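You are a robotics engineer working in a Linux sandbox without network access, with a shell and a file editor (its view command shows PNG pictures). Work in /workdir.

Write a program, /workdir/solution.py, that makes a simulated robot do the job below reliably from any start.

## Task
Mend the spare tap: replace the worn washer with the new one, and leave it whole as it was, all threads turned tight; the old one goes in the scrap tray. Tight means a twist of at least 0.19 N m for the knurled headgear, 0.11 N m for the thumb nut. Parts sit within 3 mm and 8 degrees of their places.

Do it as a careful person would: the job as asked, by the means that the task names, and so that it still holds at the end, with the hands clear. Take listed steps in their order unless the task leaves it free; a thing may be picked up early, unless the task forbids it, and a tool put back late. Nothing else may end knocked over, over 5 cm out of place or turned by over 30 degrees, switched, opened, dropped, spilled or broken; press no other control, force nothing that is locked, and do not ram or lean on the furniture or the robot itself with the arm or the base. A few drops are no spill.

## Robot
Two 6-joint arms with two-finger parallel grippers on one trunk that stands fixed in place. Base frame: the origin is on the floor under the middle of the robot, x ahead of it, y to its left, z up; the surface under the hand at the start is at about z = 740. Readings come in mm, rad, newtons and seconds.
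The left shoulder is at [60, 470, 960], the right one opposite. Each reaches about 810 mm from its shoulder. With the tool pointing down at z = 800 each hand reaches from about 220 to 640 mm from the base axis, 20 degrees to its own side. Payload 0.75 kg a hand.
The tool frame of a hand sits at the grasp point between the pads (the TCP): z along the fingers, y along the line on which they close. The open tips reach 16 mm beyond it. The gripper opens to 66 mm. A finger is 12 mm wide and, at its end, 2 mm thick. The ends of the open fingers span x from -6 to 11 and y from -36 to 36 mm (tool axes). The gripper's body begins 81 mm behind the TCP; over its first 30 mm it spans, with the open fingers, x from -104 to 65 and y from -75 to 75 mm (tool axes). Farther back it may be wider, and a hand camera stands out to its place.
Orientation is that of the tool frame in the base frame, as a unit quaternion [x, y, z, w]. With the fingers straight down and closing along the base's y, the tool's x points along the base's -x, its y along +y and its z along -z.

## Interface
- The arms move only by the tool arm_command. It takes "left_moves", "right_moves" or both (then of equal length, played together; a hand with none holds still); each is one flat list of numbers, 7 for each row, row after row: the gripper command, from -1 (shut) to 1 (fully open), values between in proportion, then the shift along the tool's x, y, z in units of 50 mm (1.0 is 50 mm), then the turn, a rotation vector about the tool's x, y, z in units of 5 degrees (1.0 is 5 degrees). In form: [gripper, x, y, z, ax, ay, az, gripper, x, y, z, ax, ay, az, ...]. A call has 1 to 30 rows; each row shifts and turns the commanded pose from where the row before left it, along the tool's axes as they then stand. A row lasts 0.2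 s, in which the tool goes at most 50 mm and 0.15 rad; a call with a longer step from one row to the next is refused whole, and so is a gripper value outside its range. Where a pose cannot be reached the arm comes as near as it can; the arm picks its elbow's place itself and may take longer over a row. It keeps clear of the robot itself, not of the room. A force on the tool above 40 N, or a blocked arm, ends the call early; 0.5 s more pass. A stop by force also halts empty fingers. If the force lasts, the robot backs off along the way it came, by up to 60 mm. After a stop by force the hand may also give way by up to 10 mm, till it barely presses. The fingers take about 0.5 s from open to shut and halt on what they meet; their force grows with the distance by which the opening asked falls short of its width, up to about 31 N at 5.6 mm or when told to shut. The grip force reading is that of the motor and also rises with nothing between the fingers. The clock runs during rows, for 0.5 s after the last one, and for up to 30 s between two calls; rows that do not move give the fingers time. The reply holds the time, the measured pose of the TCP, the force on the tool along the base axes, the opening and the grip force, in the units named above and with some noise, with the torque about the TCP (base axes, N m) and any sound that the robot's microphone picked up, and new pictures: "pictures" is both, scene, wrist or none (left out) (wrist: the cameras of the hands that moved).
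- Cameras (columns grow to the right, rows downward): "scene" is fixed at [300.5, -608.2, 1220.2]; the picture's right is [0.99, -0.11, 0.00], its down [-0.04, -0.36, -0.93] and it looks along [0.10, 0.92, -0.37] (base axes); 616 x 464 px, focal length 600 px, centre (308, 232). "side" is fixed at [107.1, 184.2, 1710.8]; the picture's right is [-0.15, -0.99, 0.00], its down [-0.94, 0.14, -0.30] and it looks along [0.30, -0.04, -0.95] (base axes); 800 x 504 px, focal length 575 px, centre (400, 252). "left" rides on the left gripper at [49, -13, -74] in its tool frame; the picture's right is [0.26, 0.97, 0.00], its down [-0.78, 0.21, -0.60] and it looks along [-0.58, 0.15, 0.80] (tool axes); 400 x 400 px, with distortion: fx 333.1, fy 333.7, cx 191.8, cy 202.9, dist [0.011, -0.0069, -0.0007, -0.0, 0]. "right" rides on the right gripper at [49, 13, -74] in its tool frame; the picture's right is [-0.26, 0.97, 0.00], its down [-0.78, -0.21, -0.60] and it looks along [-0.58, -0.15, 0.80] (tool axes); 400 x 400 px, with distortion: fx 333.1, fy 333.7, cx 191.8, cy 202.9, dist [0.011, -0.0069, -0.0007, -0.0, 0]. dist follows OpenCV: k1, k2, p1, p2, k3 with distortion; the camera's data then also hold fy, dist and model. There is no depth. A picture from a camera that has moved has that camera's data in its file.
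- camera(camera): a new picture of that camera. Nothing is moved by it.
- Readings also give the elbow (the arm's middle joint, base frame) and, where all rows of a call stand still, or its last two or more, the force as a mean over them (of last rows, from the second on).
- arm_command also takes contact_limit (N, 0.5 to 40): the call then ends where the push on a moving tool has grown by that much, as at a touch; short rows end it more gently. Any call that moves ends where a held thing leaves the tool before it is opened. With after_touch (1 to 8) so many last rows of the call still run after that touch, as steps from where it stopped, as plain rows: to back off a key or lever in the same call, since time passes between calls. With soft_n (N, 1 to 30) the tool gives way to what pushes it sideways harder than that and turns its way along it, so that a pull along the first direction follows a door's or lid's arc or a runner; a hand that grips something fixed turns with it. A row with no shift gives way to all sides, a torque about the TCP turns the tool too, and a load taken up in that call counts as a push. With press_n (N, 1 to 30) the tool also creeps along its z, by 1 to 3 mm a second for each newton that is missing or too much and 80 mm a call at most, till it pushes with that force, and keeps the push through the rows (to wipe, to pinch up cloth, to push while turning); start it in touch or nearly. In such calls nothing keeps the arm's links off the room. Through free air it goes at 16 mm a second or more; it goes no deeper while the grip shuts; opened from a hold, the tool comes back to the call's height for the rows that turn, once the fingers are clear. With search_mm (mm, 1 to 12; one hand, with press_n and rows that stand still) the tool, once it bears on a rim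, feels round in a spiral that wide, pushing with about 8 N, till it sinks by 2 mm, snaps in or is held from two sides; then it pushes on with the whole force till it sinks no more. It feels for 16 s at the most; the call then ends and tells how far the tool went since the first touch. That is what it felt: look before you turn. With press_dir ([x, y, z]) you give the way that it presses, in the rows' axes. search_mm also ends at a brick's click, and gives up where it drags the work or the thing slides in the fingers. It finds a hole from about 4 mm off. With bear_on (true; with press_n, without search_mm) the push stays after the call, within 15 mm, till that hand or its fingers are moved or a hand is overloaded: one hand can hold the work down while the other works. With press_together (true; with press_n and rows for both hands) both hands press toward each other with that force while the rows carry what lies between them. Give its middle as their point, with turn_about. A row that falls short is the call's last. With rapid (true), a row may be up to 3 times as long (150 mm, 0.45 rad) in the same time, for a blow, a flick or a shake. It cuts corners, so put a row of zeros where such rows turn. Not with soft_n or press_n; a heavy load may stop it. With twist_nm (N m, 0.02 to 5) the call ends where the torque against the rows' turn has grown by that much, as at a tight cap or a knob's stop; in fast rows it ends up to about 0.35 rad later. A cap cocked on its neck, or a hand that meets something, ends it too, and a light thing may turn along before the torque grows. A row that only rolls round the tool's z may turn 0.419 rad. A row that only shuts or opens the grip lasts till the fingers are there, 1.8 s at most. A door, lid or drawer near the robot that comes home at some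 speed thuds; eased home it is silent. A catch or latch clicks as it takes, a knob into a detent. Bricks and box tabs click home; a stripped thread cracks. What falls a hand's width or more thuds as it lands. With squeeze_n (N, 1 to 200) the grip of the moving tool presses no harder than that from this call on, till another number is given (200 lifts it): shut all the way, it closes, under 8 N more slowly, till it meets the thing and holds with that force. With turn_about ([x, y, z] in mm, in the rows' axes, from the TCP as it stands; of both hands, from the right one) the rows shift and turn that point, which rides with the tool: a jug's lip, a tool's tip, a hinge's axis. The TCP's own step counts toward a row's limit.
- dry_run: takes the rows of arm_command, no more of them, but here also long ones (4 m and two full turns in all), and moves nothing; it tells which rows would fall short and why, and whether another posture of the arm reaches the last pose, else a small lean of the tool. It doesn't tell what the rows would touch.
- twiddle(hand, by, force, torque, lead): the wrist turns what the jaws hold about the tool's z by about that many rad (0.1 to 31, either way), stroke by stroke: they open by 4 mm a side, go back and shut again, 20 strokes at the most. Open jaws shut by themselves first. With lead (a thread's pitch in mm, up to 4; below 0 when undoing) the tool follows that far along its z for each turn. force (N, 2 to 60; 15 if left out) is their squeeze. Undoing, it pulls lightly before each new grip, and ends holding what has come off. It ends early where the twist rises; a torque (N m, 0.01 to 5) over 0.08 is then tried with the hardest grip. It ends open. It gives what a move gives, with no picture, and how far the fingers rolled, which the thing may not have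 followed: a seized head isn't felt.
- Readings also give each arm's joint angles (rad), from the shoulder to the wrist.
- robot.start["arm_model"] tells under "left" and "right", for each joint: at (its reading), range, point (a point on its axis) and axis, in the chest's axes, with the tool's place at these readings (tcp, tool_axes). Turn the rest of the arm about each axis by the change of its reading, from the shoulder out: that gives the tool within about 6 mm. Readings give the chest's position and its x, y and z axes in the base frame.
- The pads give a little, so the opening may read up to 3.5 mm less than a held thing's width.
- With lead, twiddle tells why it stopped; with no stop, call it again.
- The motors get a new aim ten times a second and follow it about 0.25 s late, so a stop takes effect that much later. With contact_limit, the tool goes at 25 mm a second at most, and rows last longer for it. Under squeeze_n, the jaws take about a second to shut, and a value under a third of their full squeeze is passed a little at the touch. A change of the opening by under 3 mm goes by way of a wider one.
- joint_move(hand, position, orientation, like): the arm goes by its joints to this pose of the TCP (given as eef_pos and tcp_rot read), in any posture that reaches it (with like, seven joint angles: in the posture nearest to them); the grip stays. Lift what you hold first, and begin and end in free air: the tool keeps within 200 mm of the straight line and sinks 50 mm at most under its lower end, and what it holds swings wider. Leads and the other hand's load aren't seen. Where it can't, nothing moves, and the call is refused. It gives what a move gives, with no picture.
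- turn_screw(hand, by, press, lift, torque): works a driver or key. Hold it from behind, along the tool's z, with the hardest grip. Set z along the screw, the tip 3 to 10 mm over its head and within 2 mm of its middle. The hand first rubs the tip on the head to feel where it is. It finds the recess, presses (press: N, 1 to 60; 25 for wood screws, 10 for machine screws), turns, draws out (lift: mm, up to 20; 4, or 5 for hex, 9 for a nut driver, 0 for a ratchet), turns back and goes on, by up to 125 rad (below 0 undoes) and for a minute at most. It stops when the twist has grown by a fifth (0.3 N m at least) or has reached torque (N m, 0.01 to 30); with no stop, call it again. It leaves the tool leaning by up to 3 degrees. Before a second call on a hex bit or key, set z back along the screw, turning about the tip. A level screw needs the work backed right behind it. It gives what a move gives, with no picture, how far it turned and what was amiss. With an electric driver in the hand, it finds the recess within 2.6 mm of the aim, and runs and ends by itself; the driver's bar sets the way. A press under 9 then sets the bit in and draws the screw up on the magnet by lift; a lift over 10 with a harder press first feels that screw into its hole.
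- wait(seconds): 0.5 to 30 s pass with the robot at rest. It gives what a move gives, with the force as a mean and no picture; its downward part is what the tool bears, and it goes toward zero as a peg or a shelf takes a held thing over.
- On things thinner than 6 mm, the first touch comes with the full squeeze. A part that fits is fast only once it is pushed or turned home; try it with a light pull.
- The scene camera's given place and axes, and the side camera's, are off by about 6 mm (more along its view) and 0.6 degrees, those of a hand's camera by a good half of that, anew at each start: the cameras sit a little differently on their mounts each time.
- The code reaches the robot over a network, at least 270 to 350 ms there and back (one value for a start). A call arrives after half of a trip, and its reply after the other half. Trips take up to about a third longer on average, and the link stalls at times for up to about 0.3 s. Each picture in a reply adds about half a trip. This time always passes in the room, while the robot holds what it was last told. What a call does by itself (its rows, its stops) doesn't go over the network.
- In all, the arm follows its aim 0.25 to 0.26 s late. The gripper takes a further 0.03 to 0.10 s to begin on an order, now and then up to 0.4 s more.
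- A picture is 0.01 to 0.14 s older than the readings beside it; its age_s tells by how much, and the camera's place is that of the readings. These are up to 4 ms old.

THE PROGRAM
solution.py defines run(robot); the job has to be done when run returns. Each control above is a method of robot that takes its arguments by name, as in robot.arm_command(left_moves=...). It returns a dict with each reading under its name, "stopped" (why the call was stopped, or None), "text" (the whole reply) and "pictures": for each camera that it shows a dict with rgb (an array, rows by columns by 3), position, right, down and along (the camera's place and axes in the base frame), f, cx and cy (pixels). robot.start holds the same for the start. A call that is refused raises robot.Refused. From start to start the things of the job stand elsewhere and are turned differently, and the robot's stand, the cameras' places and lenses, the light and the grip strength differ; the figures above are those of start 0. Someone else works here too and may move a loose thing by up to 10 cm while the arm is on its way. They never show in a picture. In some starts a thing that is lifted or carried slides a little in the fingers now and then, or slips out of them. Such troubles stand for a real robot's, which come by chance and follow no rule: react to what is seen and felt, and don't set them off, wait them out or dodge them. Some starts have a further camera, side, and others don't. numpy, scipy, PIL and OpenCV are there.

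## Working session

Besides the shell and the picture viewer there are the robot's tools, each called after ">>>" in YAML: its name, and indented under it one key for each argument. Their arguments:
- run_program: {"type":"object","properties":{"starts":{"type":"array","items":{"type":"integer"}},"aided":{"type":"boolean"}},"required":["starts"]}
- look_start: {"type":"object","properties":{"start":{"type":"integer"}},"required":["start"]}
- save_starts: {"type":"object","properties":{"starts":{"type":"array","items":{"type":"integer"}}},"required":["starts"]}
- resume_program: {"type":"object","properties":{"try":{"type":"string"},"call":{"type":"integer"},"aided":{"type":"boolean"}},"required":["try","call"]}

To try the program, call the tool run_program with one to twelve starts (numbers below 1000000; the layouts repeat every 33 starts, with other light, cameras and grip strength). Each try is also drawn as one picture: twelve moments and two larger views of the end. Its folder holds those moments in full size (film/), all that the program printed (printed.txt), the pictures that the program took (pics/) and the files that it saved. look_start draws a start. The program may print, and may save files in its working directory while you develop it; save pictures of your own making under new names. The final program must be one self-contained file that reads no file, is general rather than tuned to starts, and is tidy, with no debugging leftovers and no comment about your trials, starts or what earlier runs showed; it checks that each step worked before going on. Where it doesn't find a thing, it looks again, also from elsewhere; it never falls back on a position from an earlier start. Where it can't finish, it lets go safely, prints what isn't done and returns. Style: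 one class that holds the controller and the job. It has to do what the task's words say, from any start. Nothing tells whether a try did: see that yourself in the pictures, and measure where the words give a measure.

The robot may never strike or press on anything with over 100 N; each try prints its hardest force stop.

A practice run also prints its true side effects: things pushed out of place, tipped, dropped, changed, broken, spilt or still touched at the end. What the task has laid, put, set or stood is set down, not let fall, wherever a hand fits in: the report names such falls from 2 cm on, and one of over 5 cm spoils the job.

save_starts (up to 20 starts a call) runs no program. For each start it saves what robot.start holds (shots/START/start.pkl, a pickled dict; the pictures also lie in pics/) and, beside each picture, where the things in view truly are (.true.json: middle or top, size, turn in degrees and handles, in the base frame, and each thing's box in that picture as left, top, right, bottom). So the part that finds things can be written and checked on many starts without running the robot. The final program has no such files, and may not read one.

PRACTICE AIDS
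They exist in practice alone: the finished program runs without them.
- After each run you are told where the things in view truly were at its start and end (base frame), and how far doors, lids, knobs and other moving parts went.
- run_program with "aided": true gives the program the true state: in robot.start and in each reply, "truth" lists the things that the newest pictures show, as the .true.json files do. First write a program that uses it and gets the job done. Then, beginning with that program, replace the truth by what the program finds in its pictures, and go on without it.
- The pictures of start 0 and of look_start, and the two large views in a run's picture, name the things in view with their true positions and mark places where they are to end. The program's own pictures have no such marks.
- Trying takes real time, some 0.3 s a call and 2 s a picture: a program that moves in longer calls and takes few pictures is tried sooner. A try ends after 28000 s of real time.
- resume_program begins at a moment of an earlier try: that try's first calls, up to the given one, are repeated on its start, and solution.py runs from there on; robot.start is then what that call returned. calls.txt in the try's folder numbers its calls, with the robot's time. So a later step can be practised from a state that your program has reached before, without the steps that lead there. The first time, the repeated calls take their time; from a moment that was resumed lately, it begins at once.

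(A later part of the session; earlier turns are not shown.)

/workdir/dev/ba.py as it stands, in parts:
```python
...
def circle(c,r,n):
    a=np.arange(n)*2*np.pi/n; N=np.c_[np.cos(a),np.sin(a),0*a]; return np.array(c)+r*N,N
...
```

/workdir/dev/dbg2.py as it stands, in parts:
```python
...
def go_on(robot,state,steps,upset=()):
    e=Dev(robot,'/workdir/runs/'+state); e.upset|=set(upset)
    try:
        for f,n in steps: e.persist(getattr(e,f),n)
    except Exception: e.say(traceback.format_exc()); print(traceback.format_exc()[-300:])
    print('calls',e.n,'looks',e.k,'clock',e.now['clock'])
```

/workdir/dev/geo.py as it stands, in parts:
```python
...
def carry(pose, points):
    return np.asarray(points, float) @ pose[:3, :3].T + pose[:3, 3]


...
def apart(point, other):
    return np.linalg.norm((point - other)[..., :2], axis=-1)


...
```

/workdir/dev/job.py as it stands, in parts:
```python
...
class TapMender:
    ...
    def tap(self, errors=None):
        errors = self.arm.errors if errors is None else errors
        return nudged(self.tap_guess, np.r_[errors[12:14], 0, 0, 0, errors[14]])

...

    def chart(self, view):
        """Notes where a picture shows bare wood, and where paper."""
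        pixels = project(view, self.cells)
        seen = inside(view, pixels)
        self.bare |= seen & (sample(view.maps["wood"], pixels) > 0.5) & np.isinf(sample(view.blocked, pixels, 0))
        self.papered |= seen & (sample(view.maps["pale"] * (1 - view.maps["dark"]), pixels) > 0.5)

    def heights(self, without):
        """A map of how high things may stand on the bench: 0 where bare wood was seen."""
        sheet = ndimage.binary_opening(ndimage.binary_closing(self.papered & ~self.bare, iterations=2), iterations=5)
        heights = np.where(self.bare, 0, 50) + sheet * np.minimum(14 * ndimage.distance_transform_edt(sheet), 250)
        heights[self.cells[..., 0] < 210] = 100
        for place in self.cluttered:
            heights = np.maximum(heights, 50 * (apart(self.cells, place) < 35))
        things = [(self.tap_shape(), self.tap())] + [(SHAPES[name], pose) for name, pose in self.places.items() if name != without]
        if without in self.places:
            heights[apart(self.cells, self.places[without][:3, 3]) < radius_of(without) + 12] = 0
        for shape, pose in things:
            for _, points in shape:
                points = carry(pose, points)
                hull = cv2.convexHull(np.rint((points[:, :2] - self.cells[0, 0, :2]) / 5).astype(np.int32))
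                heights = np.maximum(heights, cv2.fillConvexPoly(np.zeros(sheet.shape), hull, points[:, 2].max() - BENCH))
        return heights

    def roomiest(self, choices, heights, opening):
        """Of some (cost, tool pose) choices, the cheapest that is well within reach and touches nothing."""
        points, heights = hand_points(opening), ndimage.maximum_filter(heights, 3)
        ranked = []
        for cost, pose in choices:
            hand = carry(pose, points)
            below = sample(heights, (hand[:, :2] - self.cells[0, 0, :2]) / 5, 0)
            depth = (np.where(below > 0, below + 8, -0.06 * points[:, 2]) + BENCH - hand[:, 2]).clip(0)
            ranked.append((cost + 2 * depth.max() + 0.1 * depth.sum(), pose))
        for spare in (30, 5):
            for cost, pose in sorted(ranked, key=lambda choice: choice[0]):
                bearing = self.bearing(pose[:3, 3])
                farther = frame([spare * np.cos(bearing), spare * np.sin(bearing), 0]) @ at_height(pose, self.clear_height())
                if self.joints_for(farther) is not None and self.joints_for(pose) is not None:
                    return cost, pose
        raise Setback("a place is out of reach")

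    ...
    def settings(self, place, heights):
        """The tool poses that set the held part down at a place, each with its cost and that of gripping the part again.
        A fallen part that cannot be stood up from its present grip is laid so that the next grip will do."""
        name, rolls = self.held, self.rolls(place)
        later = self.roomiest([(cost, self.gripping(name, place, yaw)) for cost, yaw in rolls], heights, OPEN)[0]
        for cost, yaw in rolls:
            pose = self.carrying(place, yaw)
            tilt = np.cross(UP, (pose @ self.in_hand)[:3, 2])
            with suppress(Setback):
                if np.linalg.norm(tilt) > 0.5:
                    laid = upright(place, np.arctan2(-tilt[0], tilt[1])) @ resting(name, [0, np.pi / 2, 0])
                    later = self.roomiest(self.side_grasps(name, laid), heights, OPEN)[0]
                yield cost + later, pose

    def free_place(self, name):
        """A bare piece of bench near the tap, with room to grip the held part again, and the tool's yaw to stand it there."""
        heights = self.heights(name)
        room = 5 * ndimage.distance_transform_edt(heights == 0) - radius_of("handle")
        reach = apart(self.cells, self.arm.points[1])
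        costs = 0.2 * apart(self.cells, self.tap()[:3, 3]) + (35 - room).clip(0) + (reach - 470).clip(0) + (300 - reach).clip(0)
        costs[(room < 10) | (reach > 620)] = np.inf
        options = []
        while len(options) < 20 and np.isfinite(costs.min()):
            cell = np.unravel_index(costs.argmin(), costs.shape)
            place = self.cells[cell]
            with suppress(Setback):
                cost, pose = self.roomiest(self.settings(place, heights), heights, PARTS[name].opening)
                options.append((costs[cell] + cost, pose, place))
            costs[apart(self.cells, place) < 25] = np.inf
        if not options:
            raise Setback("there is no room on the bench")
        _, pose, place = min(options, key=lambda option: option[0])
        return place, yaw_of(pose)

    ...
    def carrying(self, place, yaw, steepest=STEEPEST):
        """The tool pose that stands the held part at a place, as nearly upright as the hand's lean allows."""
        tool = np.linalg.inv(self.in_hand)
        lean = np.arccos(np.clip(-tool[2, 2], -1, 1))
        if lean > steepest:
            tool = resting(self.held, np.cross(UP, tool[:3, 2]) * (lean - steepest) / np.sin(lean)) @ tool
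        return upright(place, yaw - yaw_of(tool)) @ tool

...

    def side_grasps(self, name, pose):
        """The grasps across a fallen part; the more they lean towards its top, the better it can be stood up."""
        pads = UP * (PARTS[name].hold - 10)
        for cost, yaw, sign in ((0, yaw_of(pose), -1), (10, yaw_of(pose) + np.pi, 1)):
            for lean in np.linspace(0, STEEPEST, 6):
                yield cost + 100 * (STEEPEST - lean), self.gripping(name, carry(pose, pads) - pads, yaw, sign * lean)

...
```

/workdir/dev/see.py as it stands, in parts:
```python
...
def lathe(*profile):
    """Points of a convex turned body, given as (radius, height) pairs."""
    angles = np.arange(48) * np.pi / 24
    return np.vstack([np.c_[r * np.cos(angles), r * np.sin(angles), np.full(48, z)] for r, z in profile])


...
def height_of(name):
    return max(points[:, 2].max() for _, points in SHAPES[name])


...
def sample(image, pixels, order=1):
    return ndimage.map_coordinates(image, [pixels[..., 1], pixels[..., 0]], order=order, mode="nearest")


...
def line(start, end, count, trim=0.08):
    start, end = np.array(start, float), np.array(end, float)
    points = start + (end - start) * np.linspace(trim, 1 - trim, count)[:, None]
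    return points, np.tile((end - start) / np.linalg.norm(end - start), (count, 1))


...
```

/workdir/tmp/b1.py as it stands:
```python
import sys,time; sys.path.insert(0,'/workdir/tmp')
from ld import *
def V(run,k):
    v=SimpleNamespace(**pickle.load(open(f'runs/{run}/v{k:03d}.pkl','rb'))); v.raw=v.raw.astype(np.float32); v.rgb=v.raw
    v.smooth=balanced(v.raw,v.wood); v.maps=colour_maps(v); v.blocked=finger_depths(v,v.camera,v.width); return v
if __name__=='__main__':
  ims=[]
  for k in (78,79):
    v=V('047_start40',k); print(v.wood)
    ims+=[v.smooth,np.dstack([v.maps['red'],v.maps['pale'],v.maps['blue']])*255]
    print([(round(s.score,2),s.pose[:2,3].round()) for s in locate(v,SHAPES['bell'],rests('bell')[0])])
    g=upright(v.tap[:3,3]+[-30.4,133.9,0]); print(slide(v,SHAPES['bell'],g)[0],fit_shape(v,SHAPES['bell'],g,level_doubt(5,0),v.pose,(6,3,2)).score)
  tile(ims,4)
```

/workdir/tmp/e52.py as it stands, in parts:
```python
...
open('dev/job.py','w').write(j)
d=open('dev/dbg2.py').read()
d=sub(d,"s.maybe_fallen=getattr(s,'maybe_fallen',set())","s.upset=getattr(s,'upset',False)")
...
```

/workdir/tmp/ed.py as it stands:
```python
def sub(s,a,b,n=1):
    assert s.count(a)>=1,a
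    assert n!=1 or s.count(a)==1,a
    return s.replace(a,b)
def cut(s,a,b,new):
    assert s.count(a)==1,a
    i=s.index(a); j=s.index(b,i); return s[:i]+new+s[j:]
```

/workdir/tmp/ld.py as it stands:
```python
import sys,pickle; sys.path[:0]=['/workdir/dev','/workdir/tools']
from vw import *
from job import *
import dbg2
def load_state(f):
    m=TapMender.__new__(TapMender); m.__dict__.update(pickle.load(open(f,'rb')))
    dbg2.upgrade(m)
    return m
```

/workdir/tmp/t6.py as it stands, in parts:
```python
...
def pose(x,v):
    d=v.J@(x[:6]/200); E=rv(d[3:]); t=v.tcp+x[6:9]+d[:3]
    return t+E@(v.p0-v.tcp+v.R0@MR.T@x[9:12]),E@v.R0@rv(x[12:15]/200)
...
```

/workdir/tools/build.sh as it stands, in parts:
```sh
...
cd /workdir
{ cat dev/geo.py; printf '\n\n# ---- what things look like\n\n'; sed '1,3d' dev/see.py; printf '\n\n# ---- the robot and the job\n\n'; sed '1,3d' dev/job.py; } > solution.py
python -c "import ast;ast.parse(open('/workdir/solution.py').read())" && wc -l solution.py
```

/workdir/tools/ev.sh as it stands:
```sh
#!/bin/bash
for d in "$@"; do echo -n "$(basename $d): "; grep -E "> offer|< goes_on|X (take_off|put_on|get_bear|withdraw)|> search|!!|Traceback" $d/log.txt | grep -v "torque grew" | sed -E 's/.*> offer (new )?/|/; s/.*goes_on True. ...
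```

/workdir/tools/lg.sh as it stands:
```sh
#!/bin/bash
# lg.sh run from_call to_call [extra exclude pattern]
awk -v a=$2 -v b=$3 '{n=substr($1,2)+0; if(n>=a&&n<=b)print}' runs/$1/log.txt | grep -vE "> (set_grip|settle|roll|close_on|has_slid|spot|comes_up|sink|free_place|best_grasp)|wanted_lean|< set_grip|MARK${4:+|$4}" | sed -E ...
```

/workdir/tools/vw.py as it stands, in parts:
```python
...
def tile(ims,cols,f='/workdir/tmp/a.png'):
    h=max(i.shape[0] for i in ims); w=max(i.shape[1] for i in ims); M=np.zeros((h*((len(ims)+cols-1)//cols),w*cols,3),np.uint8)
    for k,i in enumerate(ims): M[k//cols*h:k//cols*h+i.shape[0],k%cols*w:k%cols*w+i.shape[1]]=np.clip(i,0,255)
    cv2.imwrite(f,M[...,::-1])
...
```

```bash
cd /workdir && tools/lg.sh 049_start47 300 345 "trim|look_at_load" | head -70
```

```text
300 > put_on headgear
300 > fetch headgear
300 > approach headgear
301 < best_grasp <[-147.3 151.1 31.74] y-121 l[4.5 7.52]> 
302 move [-1.65 0.27 -3.74] <[-143.24 155.11 128.74] y-121> j-1.08 F[1. -0.3 -1.] Mz 0.05 w 65.7
303 move [-1.43 0.66 -3.] <[-143.44 154.69 101.28] y-121> j-1.06 F[0.8 -0.6 -0.2] Mz -0.04 w 65.7
304 look 46 headgear [-159.2 133.] z-32.0 y4.0 t119
304 > stayed headgear view46
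304 < spot {pose=<[-140.77 162.74 25.58] y-122 l[-28.65 -46.45]> score=0.83} 
304 < stayed True 
304 < approach <[-445.78 -95.43 -729.06] y0 l[56.6 0.]> 
307 move [-0.61 -0.02 -0.51] <[-147.24 151.35 108.26] y-122> j-1.07 F[0.4 0.3 -0.5] Mz -0.01 w 51.5
308 move [0.48 0.72 -0.73] <[-148.29 150.57 32.48] y-122> j-1.00 F[0.3 -0.9 -1.1] Mz 0.06 w 51.5
309 look 47 headgear [-159.2 133.] z-32.0 y4.0 t119
311 < close_on in_hand [12.47 -0.58 9.02] tilt [-56.63 0.19] part <[-141.01 162.86 25.58] y-121 l[-28.45 -46.58]> w 37.0 
312 look 48 headgear [-159.2 133.] z-31.0 y4.0 t119
313 move [-0.53 0.85 0.45] <[-147.14 150.01 57.12] y-121> j-1.01 F[0.9 -1.3 -2.2] Mz 0.04 w 37.0
314 look 49 headgear [-158.2 132.] z-7.0 y4.0 t119
314 X put_on the headgear needs a better grip
315 look 50 headgear [-158.2 132.] z-7.0 y4.0 t119
315 > recover headgear
315 > back_off
316 look 51 headgear [-158.2 132.] z-7.0 y4.0 t119
317 move [0.91 -1.82 0.91] <[-147.99 151.79 134.08] y-121> j-1.07 F[0.1 -0.1 -2.5] Mz -0.01 w 37.0
317 > put_on headgear
317 > set_aside
317 > stand_on_bench
317 < free_place (array([315., 220., 740.]), np.float64(2.8893374845902713)) 
317 > look_past [315. 220. 740.] 2.89
318 move [2.22 1.92 0.49] <[-57.13 188.24 169.59] y165> j-2.84 F[-2.7 1.7 -3.1] Mz 0.06 w 37.0
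319 look 52 headgear [-82.8 194.5] z118.0 y-85.0 t104
319 < look_past view52 
319 > stand [315. 220. 740.] 2.89
320 move [-1.89 0.48 1.27] <[-121.58 124.64 133.71] y166> j-2.75 F[0.2 0.6 -1.7] Mz 0.0 w 37.0
321 move [0.21 -0.45 -1.58] <[-123.64 125.49 62.68] y166> j-2.79 F[-5.3 2.7 -0.2] Mz 0.03 w 37.0
321 > let_down [315. 220. 740.] 2.89
322 move [-2.14 1.14 -0.17] <[-121.38 123.99 35.25] y166> j-2.81 F[0. 0.4 -1.6] Mz 0.11 w 37.0
323 move [0.34 -0.46 2.2] <[-123.68 125.5 28.91] y166> j-2.81 F[-2.8 0.8 -2.5] Mz 0.0 w 37.0
324 move [-1.62 1.01 -2.22] <[-121.77 124.09 26.32] y166> j-2.81 F[-2.7 1.9 2.9] Mz 0.01 w 37.0
324 < sink 2.22 
325 !! arm_command {'heard': 'thud'}
326 move [0.18 0.42 1.43] <[-121.73 123.59 54.77] y166> j-2.79 F[-0.9 0. -2.3] Mz -0.03 w 51.8
326 > fetch headgear
326 > approach headgear
327 < best_grasp <[-118.76 123.31 22.] y-29 l[0. 0.]> 
328 move [-1.97 1.14 1.01] <[-119.48 122.04 123.99] y165> j-2.76 F[3.1 -1.5 -0.6] Mz -0.04 w 66.0
330 move [-0.31 -0.01 -1.7] <[-131.55 130.71 126.7] y-29> j0.33 F[2.1 -0.8 -0.1] Mz 0.0 w 66.0
331 move [0.63 -0.51 -1.01] <[-132.48 131.19 88.01] y-29> j0.34 F[-0.3 -0.9 -0.4] Mz 0.02 w 66.0
332 look 53 
332 > stayed headgear view53
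332 < spot {pose=<[-119.2 123.55 -0.] y166 l[0. 0.]> score=0.00} 
332 > search headgear
333 move [0.59 -1.25 -0.58] <[-133.06 132.41 125.58] y-29> j0.34 F[-2.2 2.1 -1.5] Mz 0.01 w 66.0
334 move [0.51 1.46 -0.38] <[-89.17 87.25 311.03] y-59> j-0.20 F[-5. 4.3 -3.2] Mz 0.05 w 66.0
335 look 54 
335 < spot {pose=<[-435.82 -95.43 -740.] y-0 l[0. 0.]> score=0.00} 
336 move [0.04 -0.45 -1.78] <[-20.93 179.66 312.46] y-43> j-0.20 F[-6.3 4. -2.6] Mz -0.02 w 66.0
337 look 55 
337 < spot {pose=<[-435.82 -95.43 -740.] y-0 l[0. 0.]> score=0.00} 
338 move [2.93 1.31 5.02] <[-181.78 19.12 305.59] y-75> j-0.20 F[-3.4 3.7 -3.1] Mz 0.08 w 66.0
339 look 56 
339 < spot {pose=<[-435.82 -95.43 -740.] y-0 l[0. 0.]> score=0.00} 
340 move [1.22 -0.18 -0.85] <[-285.63 -19.8 311.54] y-91> j-0.20 F[-1.8 7.2 -2.1] Mz -0.08 w 66.0
341 look 57 
341 < spot {pose=<[-435.82 -95.43 -740.] y-0 l[0. 0.]> score=0.00} 
342 move [-1.43 -1.37 -0.62] <[20.79 286.31 311.28] y-26> j-0.20 F[-9.9 3.4 -4.6] Mz -0.06 w 66.0
343 look 58 
343 < spot {pose=<[-435.82 -95.43 -740.] y-0 l[0. 0.]> score=0.00} 
344 move [-1.8 1.31 0.97] <[-150.66 150.99 249.71] y-58> j-0.19 F[4.8 -3.6 0.9] Mz 0.0 w 66.0
345 look 59 
```

```bash
cd /workdir && python - <<'EOF'
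import sys; sys.path.insert(0,'tmp')
from ed import *
s=open('dev/job.py').read()
s=sub(s,'''        costs = 0.2 * apart(self.cells, self.tap()[:3, 3]) + (35 - room).clip(0) + (reach - 470).clip(0) + (300 - reach).clip(0)
''','''        to_roll = height_of(name) * (-self.in_hand[2, 2] < np.cos(STEEPEST + 0.5))
        costs = 0.2 * apart(self.cells, self.tap()[:3, 3]) + (35 + to_roll - room).clip(0) + (abs(reach - 385) - 85).clip(0)
''')
open('dev/job.py','w').write(s)
EOF
cat > tmp/c3.py <<'EOF'
import sys,time; sys.path.insert(0,'/workdir/tmp')
from b1 import *
m=load_state('runs/049_start47/state_317.pkl')
t=time.time(); p,y=m.free_place('headgear'); print(p,np.degrees(y),time.time()-t)
h=m.heights('headgear'); im=cv2.resize((h.clip(0,120)*2).astype(np.uint8),None,fx=4,fy=4,interpolation=cv2.INTER_NEAREST)
im=np.dstack([im]*3); pose=m.carrying(p,y)@m.in_hand
def px(q): return (int((q[1]+400)/5*4),int((q[0]-100)/5*4))
cv2.line(im,px(pose[:3,3]),px(carry(pose,UP*76)),(255,0,0),2); cv2.circle(im,px(p),5,(0,255,0),-1)
tile([im],1)
EOF
python tmp/c3.py
```

```text
[315. 220. 740.] 165.5468434559681 21.711198568344116
```

View /workdir/tmp/a.png

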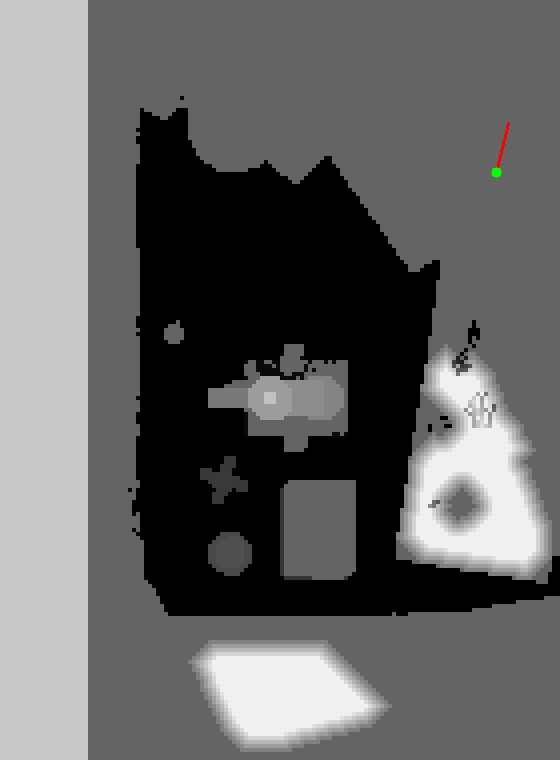

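```bash
cd /workdir && python - <<'EOF'
import sys; sys.path.insert(0,'tmp')
from ed import *
s=open('dev/job.py').read()
s=sub(s,'''        to_roll = height_of(name) * (-self.in_hand[2, 2] < np.cos(STEEPEST + 0.5))
''','')
s=sub(s,"(35 + to_roll - room)","(35 - room)")
s=sub(s,'''                    later = self.roomiest(self.side_grasps(name, laid), heights, OPEN)[0]
''','''                    around = carry(laid, lathe(*[(30, z) for z in np.linspace(-15, height_of(name) + 15, 8)]))
                    later = self.roomiest(self.side_grasps(name, laid), heights, OPEN)[0]
                    later += 1000 * (sample(heights, self.on_map(around), 0) > 0).mean()
''')
s=sub(s,'''    def chart(self, view):''','''    def on_map(self, points):
        return (points[:, :2] - self.cells[0, 0, :2]) / 5

    def chart(self, view):''')
s=sub(s,"np.rint((points[:, :2] - self.cells[0, 0, :2]) / 5)","np.rint(self.on_map(points))")
s=sub(s,"sample(heights, (hand[:, :2] - self.cells[0, 0, :2]) / 5, 0)","sample(heights, self.on_map(hand), 0)")
open('dev/job.py','w').write(s)
s=open('dev/dbg2.py').read()
s=sub(s,"QUIET={","QUIET={'on_map',")
open('dev/dbg2.py','w').write(s)
s=open('tmp/c3.py').read()
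s=sub(s,"(int((q[1]+400)/5*4),int((q[0]-100)/5*4))","(int((q[0]-100)/5*4),int((q[1]+400)/5*4))")
s+="print(carry(pose,UP*76))\n"
open('tmp/c3.py','w').write(s)
EOF
python tmp/c3.py
```

```text
[325. 140. 740.] -96.25394576205784 21.34039568901062
[318.61  78.25 794.91]
```

>>> resume_program:
  try: "048_start47"
  call: 300
  aided: true

```text
start 47: the program ran to its end; ended at 1293 s after 275 calls; force stops 0; side effects: tp head on the floor; picture: runs/050_start47/film.png
truly, at the start (base frame, mm): new washer middle [316.0, 21.0, 759.0], turned -55.0 degrees; bell cover middle [436.0, 100.0, 838.0], turned -90.0 degrees; cross handle middle [436.0, 100.0, 870.0], turned -90.0 degrees; thumb nut middle [436.0, 100.0, 885.0], turned -90.0 degrees; scrap top [491.0, 265.0, 744.0], turned -88.0 degrees; red tin middle [391.0, -235.0, 763.0], turned 0.0 degrees; scrap tray middle [491.0, 265.0, 753.0], turned -88.0 degrees; yellow tin middle [571.0, -235.0, 763.0], turned 0.0 degrees; rice rack middle [431.0, -375.0, 755.0], turned -90.0 degrees; tap leaflet middle [716.0, 110.0, 873.0], turned -80.0 degrees
truly, at the end (base frame, mm): new washer middle [437.0, 99.0, 817.0], turned -36.0 degrees; bell cover middle [383.0, 295.0, 760.0], turned -73.0 degrees; cross handle middle [376.0, 233.0, 746.0], turned -38.0 degrees; knurled headgear middle [199.0, 64.0, 60.0], turned 26.0 degrees; thumb nut middle [379.0, 206.0, 748.0], turned -5.0 degrees; worn washer middle [490.0, 265.0, 763.0], turned -59.0 degrees; scrap top [492.0, 264.0, 744.0], turned -88.0 degrees; scrap tray middle [492.0, 264.0, 753.0], turned -88.0 degrees; long spoon middle [334.0, -451.0, 757.0], turned -90.0 degrees; spoon rest middle [334.0, -448.0, 748.0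], turned -90.0 degrees; tap leaflet middle [716.0, 110.0, 873.0], turned -80.0 degrees; rice rack middle [431.0, -375.0, 755.0], turned -90.0 degrees; red tin middle [391.0, -235.0, 763.0], turned 0.0 degrees; divider middle [441.0, -541.0, 755.0], turned -30.0 degrees
Setback: the headgear needs a better grip.
Setback: the headgear needs a better grip.
Setback: the headgear needs a better grip.
Setback: the headgear is nowhere to be seen.
Setback: the headgear is nowhere to be seen.
Setback: the headgear is nowhere to be seen.
Setback: the headgear is nowhere to be seen.
Setback: the headgear is nowhere to be seen.
k (most recent call last):
  File "/workdir/dev/dbg2.py", line 109, in go_on
    for f,n in steps: e.persist(getattr(e,f),n)
                      ~~~~~~~~~^^^^^^^^^^^^^^^^
  File "/workdir/dev/job.py", line 884, in persist
    raise Setback("a step keeps failing")
geo.Setback: a step keeps failing

calls 575 looks 153 clock 1291.4
```

```bash
cd /workdir; tools/ev.sh runs/050*; cat > solution.py <<'EOF'
import sys; sys.path.insert(0,'/workdir/dev')
from dbg2 import go_on
def run(robot): go_on(robot,'048_start44/state_261.pkl',[('put_on','new washer')],['new washer'])
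EOF
```

```text
050_start47: X@314(the headgear needs a better grip) X@346(the headgear needs a better grip) X@384(the headgear needs a better grip) [397 958s]            !! arm_command {'heard': 'thud'} search@402(headgear) X@434(the headgear is nowhere to be seen) search@439(headgear) X@469(the headgear is nowhere to be seen) search@474(headgear) X@504(the headgear is nowhere to be seen) search@509(headgear) X@539(the headgear is nowhere to be seen) search@544(headgear) X@574(the headgear is nowhere to be seen) [575 1291s]  Traceback (most recent call last): calls 575 looks 153 clock 1291.4
```

```bash
cd /workdir && tools/lg.sh 050_start47 314 398 "trim|look_at_load|move|stayed|back_off|recover|look_past|> stand|> approach|> fetch" | cut -c1-140 | head -60
```

```text
314 look 49 headgear [-160.1 134.] z-7.0 y4.0 t119
314 X put_on the headgear needs a better grip
315 look 50 headgear [-160.1 134.] z-7.0 y4.0 t119
316 look 51 headgear [-160.1 134.] z-7.0 y4.0 t119
317 > put_on headgear
317 > set_aside
317 < free_place (array([325., 140., 740.]), np.float64(-1.6799482715839518)) 
319 look 52 headgear [-189.5 74.2] z118.0 y13.0 t105
321 > let_down [325. 140. 740.] -1.68
325 < sink 1.87 
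328 < best_grasp <[-107.98 44.65 22.] y-81 l[0. 0.]> 
332 look 53 headgear [-118.1 -11.2] z-23.0 y12.0 t108
332 < spot {pose=<[-116.39 24.79 25.59] y-93 l[-3.25 -54.48]> score=0.90} 
332 < best_grasp <[-117.36 8.49 30.67] y-93 l[1.52 25.43]> 
336 look 54 headgear [-118.1 -11.2] z-23.0 y12.0 t108
336 < spot {pose=<[-116.76 24.45 25.58] y-93 l[-2.78 -54.51]> score=0.85} 
336 < approach <[-445.63 -95.43 -726.] y0 l[56.64 0.]> 
341 look 55 headgear [-118.1 -11.2] z-23.0 y12.0 t108
343 < close_on in_hand [12.15 0.55 11.68] tilt [-56.56 -0.17] part <[-116.47 24.8 25.59] y-93 l[-2.91 -54.5]> w 37.3 
344 look 56 headgear [-119.1 -11.2] z-23.0 y12.0 t108
346 look 57 headgear [-120.1 -11.2] z-4.0 y13.0 t108
346 X put_on the headgear needs a better grip
347 look 58 headgear [-120.1 -11.2] z-4.0 y13.0 t108
348 look 59 headgear [-120.1 -10.2] z-3.0 y13.0 t108
349 > put_on headgear
349 > set_aside
349 < free_place (array([325., 140., 740.]), np.float64(-1.6799482715839518)) 
351 look 60 headgear [-60.6 59.4] z133.0 y-18.0 t75
353 > let_down [325. 140. 740.] -1.68
358 < sink 2.14 
361 < best_grasp <[-107.49 42.85 22.] y-36 l[0. 0.]> 
366 look 61 headgear [-96.2 -27.4] z-17.0 y66.0 t108
366 < spot {pose=<[-93.8 8.9 25.58] y-94 l[-3.6 -54.46]> score=0.89} 
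366 < best_grasp <[-94.96 -8.66 29.82] y-94 l[2.18 32.96]> 
371 look 62 headgear [-96.2 -27.4] z-17.0 y66.0 t108
371 < spot {pose=<[-93.38 7.92 25.58] y-95 l[-4.58 -54.39]> score=0.81} 
371 < approach <[-445.21 -95.43 -724.52] y0 l[54.65 0.]> 
376 look 63 headgear [-96.2 -27.4] z-17.0 y66.0 t108
381 < close_on in_hand [14.08 -1.07 22.92] tilt [-55. 0.61] part <[-93.24 8.45 25.58] y-95 l[-4.4 -54.4]> w 35.6 
382 look 64 headgear [-96.2 -27.4] z-17.0 y72.0 t108
384 look 65 headgear [-93.1 -22.4] z-10.0 y76.0 t107
384 X put_on the headgear needs a better grip
385 look 66 headgear [-93.1 -22.4] z-9.0 y76.0 t107
386 look 67 headgear [-93.1 -22.4] z-9.0 y76.0 t107
387 > put_on headgear
387 > set_aside
387 < free_place (array([325., 140., 740.]), np.float64(-1.9417476593831011)) 
390 look 68 headgear [-53.7 52.3] z124.0 y-103.0 t68
392 > let_down [325. 140. 740.] -1.94
395 < sink 1.92 
397 !! arm_command {'heard': 'thud'}
398 < best_grasp <[-108.58 43.55 22.] y174 l[0. 0.]> 
```

```bash
cd /workdir && python - <<'EOF'
import sys; sys.path.insert(0,'tmp')
from ed import *
s=open('dev/job.py').read()
s=sub(s,"self.side_grasps(name, laid), heights","self.side_grasps(name, laid, STEEPEST), heights")
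s=sub(s,"def side_grasps(self, name, pose):","def side_grasps(self, name, pose, least=0.0):")
s=sub(s,"for lean in np.linspace(0, STEEPEST, 6):","for lean in np.arange(STEEPEST, least - 0.01, -STEEPEST / 5):")
open('dev/job.py','w').write(s)
EOF
python tmp/c3.py; cat > solution.py <<'EOF'
import sys; sys.path.insert(0,'/workdir/dev')
from dbg2 import go_on
def run(robot): go_on(robot,'048_start47/state_300.pkl',[('put_on','headgear')],['headgear'])
EOF
```

```text
[325. 140. 740.] -96.25394576205784 12.819752216339111
[318.61  78.25 794.91]
```

>>> resume_program:
  try: "048_start47"
  call: 300
  aided: true

```text
start 47: the program ran to its end; ended at 1506 s after 325 calls; force stops 0; side effects: none; picture: runs/051_start47/film.png
truly, at the start (base frame, mm): new washer middle [316.0, 21.0, 759.0], turned -55.0 degrees; bell cover middle [436.0, 100.0, 838.0], turned -90.0 degrees; cross handle middle [436.0, 100.0, 870.0], turned -90.0 degrees; thumb nut middle [436.0, 100.0, 885.0], turned -90.0 degrees; scrap top [491.0, 265.0, 744.0], turned -88.0 degrees; red tin middle [391.0, -235.0, 763.0], turned 0.0 degrees; scrap tray middle [491.0, 265.0, 753.0], turned -88.0 degrees; yellow tin middle [571.0, -235.0, 763.0], turned 0.0 degrees; rice rack middle [431.0, -375.0, 755.0], turned -90.0 degrees; tap leaflet middle [716.0, 110.0, 873.0], turned -80.0 degrees
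truly, at the end (base frame, mm): bell cover middle [383.0, 295.0, 760.0], turned -73.0 degrees; cross handle middle [376.0, 233.0, 746.0], turned -38.0 degrees; knurled headgear middle [436.0, 100.0, 848.0], turned 166.0 degrees; thumb nut middle [379.0, 206.0, 748.0], turned -5.0 degrees; worn washer middle [490.0, 265.0, 763.0], turned -59.0 degrees; scrap top [492.0, 264.0, 744.0], turned -88.0 degrees; scrap tray middle [492.0, 264.0, 753.0], turned -88.0 degrees; tap leaflet middle [716.0, 110.0, 873.0], turned -80.0 degrees; long spoon middle [334.0, -451.0, 757.0], turned -90.0 degrees; spoon rest middle [334.0, -448.0, 748.0], turned -90.0 degrees; red tin middle [391.0, -235.0, 763.0], turned 0.0 degrees; rice rack middle [431.0, -375.0, 755.0], turned -90.0 degrees; yellow tin middle [571.0, -235.0, 763.0], turned 0.0 degrees; divider middle [441.0, -541.0, 755.0], turned -30.0 degrees
Setback: the headgear needs a better grip.
Setback: the headgear needs a better grip.
Setback: the headgear needs a better grip.
Setback: the headgear needs a better grip.
Setback: the headgear needs a better grip.
Setback: the headgear needs a better grip.
Setback: the headgear needs a better grip.
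calls 625 looks 107 clock 1505.3
```

```bash
cd /workdir; tools/lg.sh 051_start47 314 420 "trim|look_at_load|move|stayed|back_off|recover|look_past|> stand|> approach|> fetch|regrip|roll" | cut -c1-140 | head -40
```

```text
314 < close_on in_hand [11.51 -0.24 8.67] tilt [-56.62 0.17] part <[-141.14 162.63 25.58] y-121 l[-28.36 -46.63]> w 37.0 
315 look 48 headgear [-159.1 134.] z-31.0 y4.0 t119
317 look 49 headgear [-158.1 134.] z-6.0 y4.0 t119
317 X put_on the headgear needs a better grip
318 look 50 headgear [-158.1 134.] z-6.0 y4.0 t119
319 look 51 headgear [-158.1 134.] z-6.0 y4.0 t119
320 > put_on headgear
320 > set_aside
320 < free_place (array([325., 140., 740.]), np.float64(-1.6799482715839518)) 
322 look 52 headgear [-189.5 75.2] z118.0 y13.0 t104
324 > let_down [325. 140. 740.] -1.68
328 < sink 2.37 
331 < best_grasp <[-108.15 42.71 22.] y-81 l[0. 0.]> 
336 look 53 headgear [-115.1 -12.3] z-23.0 y18.0 t108
336 < spot {pose=<[-110. 23.18 25.59] y-98 l[-7.98 -53.99]> score=0.90} 
336 < best_grasp <[-112.45 6.57 30.39] y82 l[4.83 32.67]> 
341 look 54 headgear [-115.1 -12.3] z-23.0 y18.0 t108
341 < spot {pose=<[-110.9 21.67 25.58] y-97 l[-6.51 -54.19]> score=0.70} 
341 < approach <[-445.51 -95.43 -725.47] y180 l[54.65 -0.]> 
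346 look 55 headgear [-115.1 -12.3] z-23.0 y18.0 t108
348 < close_on in_hand [-11.23 0.4 13.29] tilt [54.67 -0.01] part <[-110.77 21.34 25.59] y-97 l[-6.87 -54.14]> w 37.0 
349 look 56 headgear [-114.1 -12.3] z-23.0 y17.0 t107
351 look 57 headgear [-116.1 -9.3] z-3.0 y18.0 t108
351 X put_on the headgear needs a better grip
352 look 58 headgear [-116.1 -9.3] z-3.0 y18.0 t108
353 look 59 headgear [-116.1 -10.3] z-1.0 y18.0 t108
354 > put_on headgear
354 > set_aside
354 < free_place (array([320., 270., 740.]), np.float64(-1.1796261383068667)) 
358 look 60 headgear [-216.7 201.4] z133.0 y173.0 t68
360 > let_down [320. 270. 740.] -1.18
367 < sink 6.67 
370 < best_grasp <[-114.41 173.35 22.] y-23 l[0. 0.]> 
374 look 61 headgear [-132.5 239.8] z-23.0 y-146.0 t108
374 < spot {pose=<[-119.44 206.92 25.58] y111 l[-19.29 51.06]> score=0.64} 
374 < best_grasp <[-124.72 220.89 31.31] y111 l[6.12 -16.21]> 
378 look 62 headgear [-132.5 239.8] z-23.0 y-146.0 t108
378 < spot {pose=<[-118.6 207.46 25.58] y112 l[-20.23 50.69]> score=0.89} 
378 < approach <[-445.82 -95.43 -727.52] y0 l[57.3 0.]> 
383 look 63 headgear [-132.5 239.8] z-23.0 y-146.0 t108
```

```bash
cd /workdir && echo "import sys; sys.path.insert(0,'/workdir/dev'); from dbg2 import run" > solution.py; cp dev/job.py tmp/job_052.py; cp dev/see.py tmp/see_052.py; cp dev/geo.py tmp/geo_052.py; df -h /workdir | tail -1
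```

```text
/dev/vda        252G   18G   64G  22% /
```

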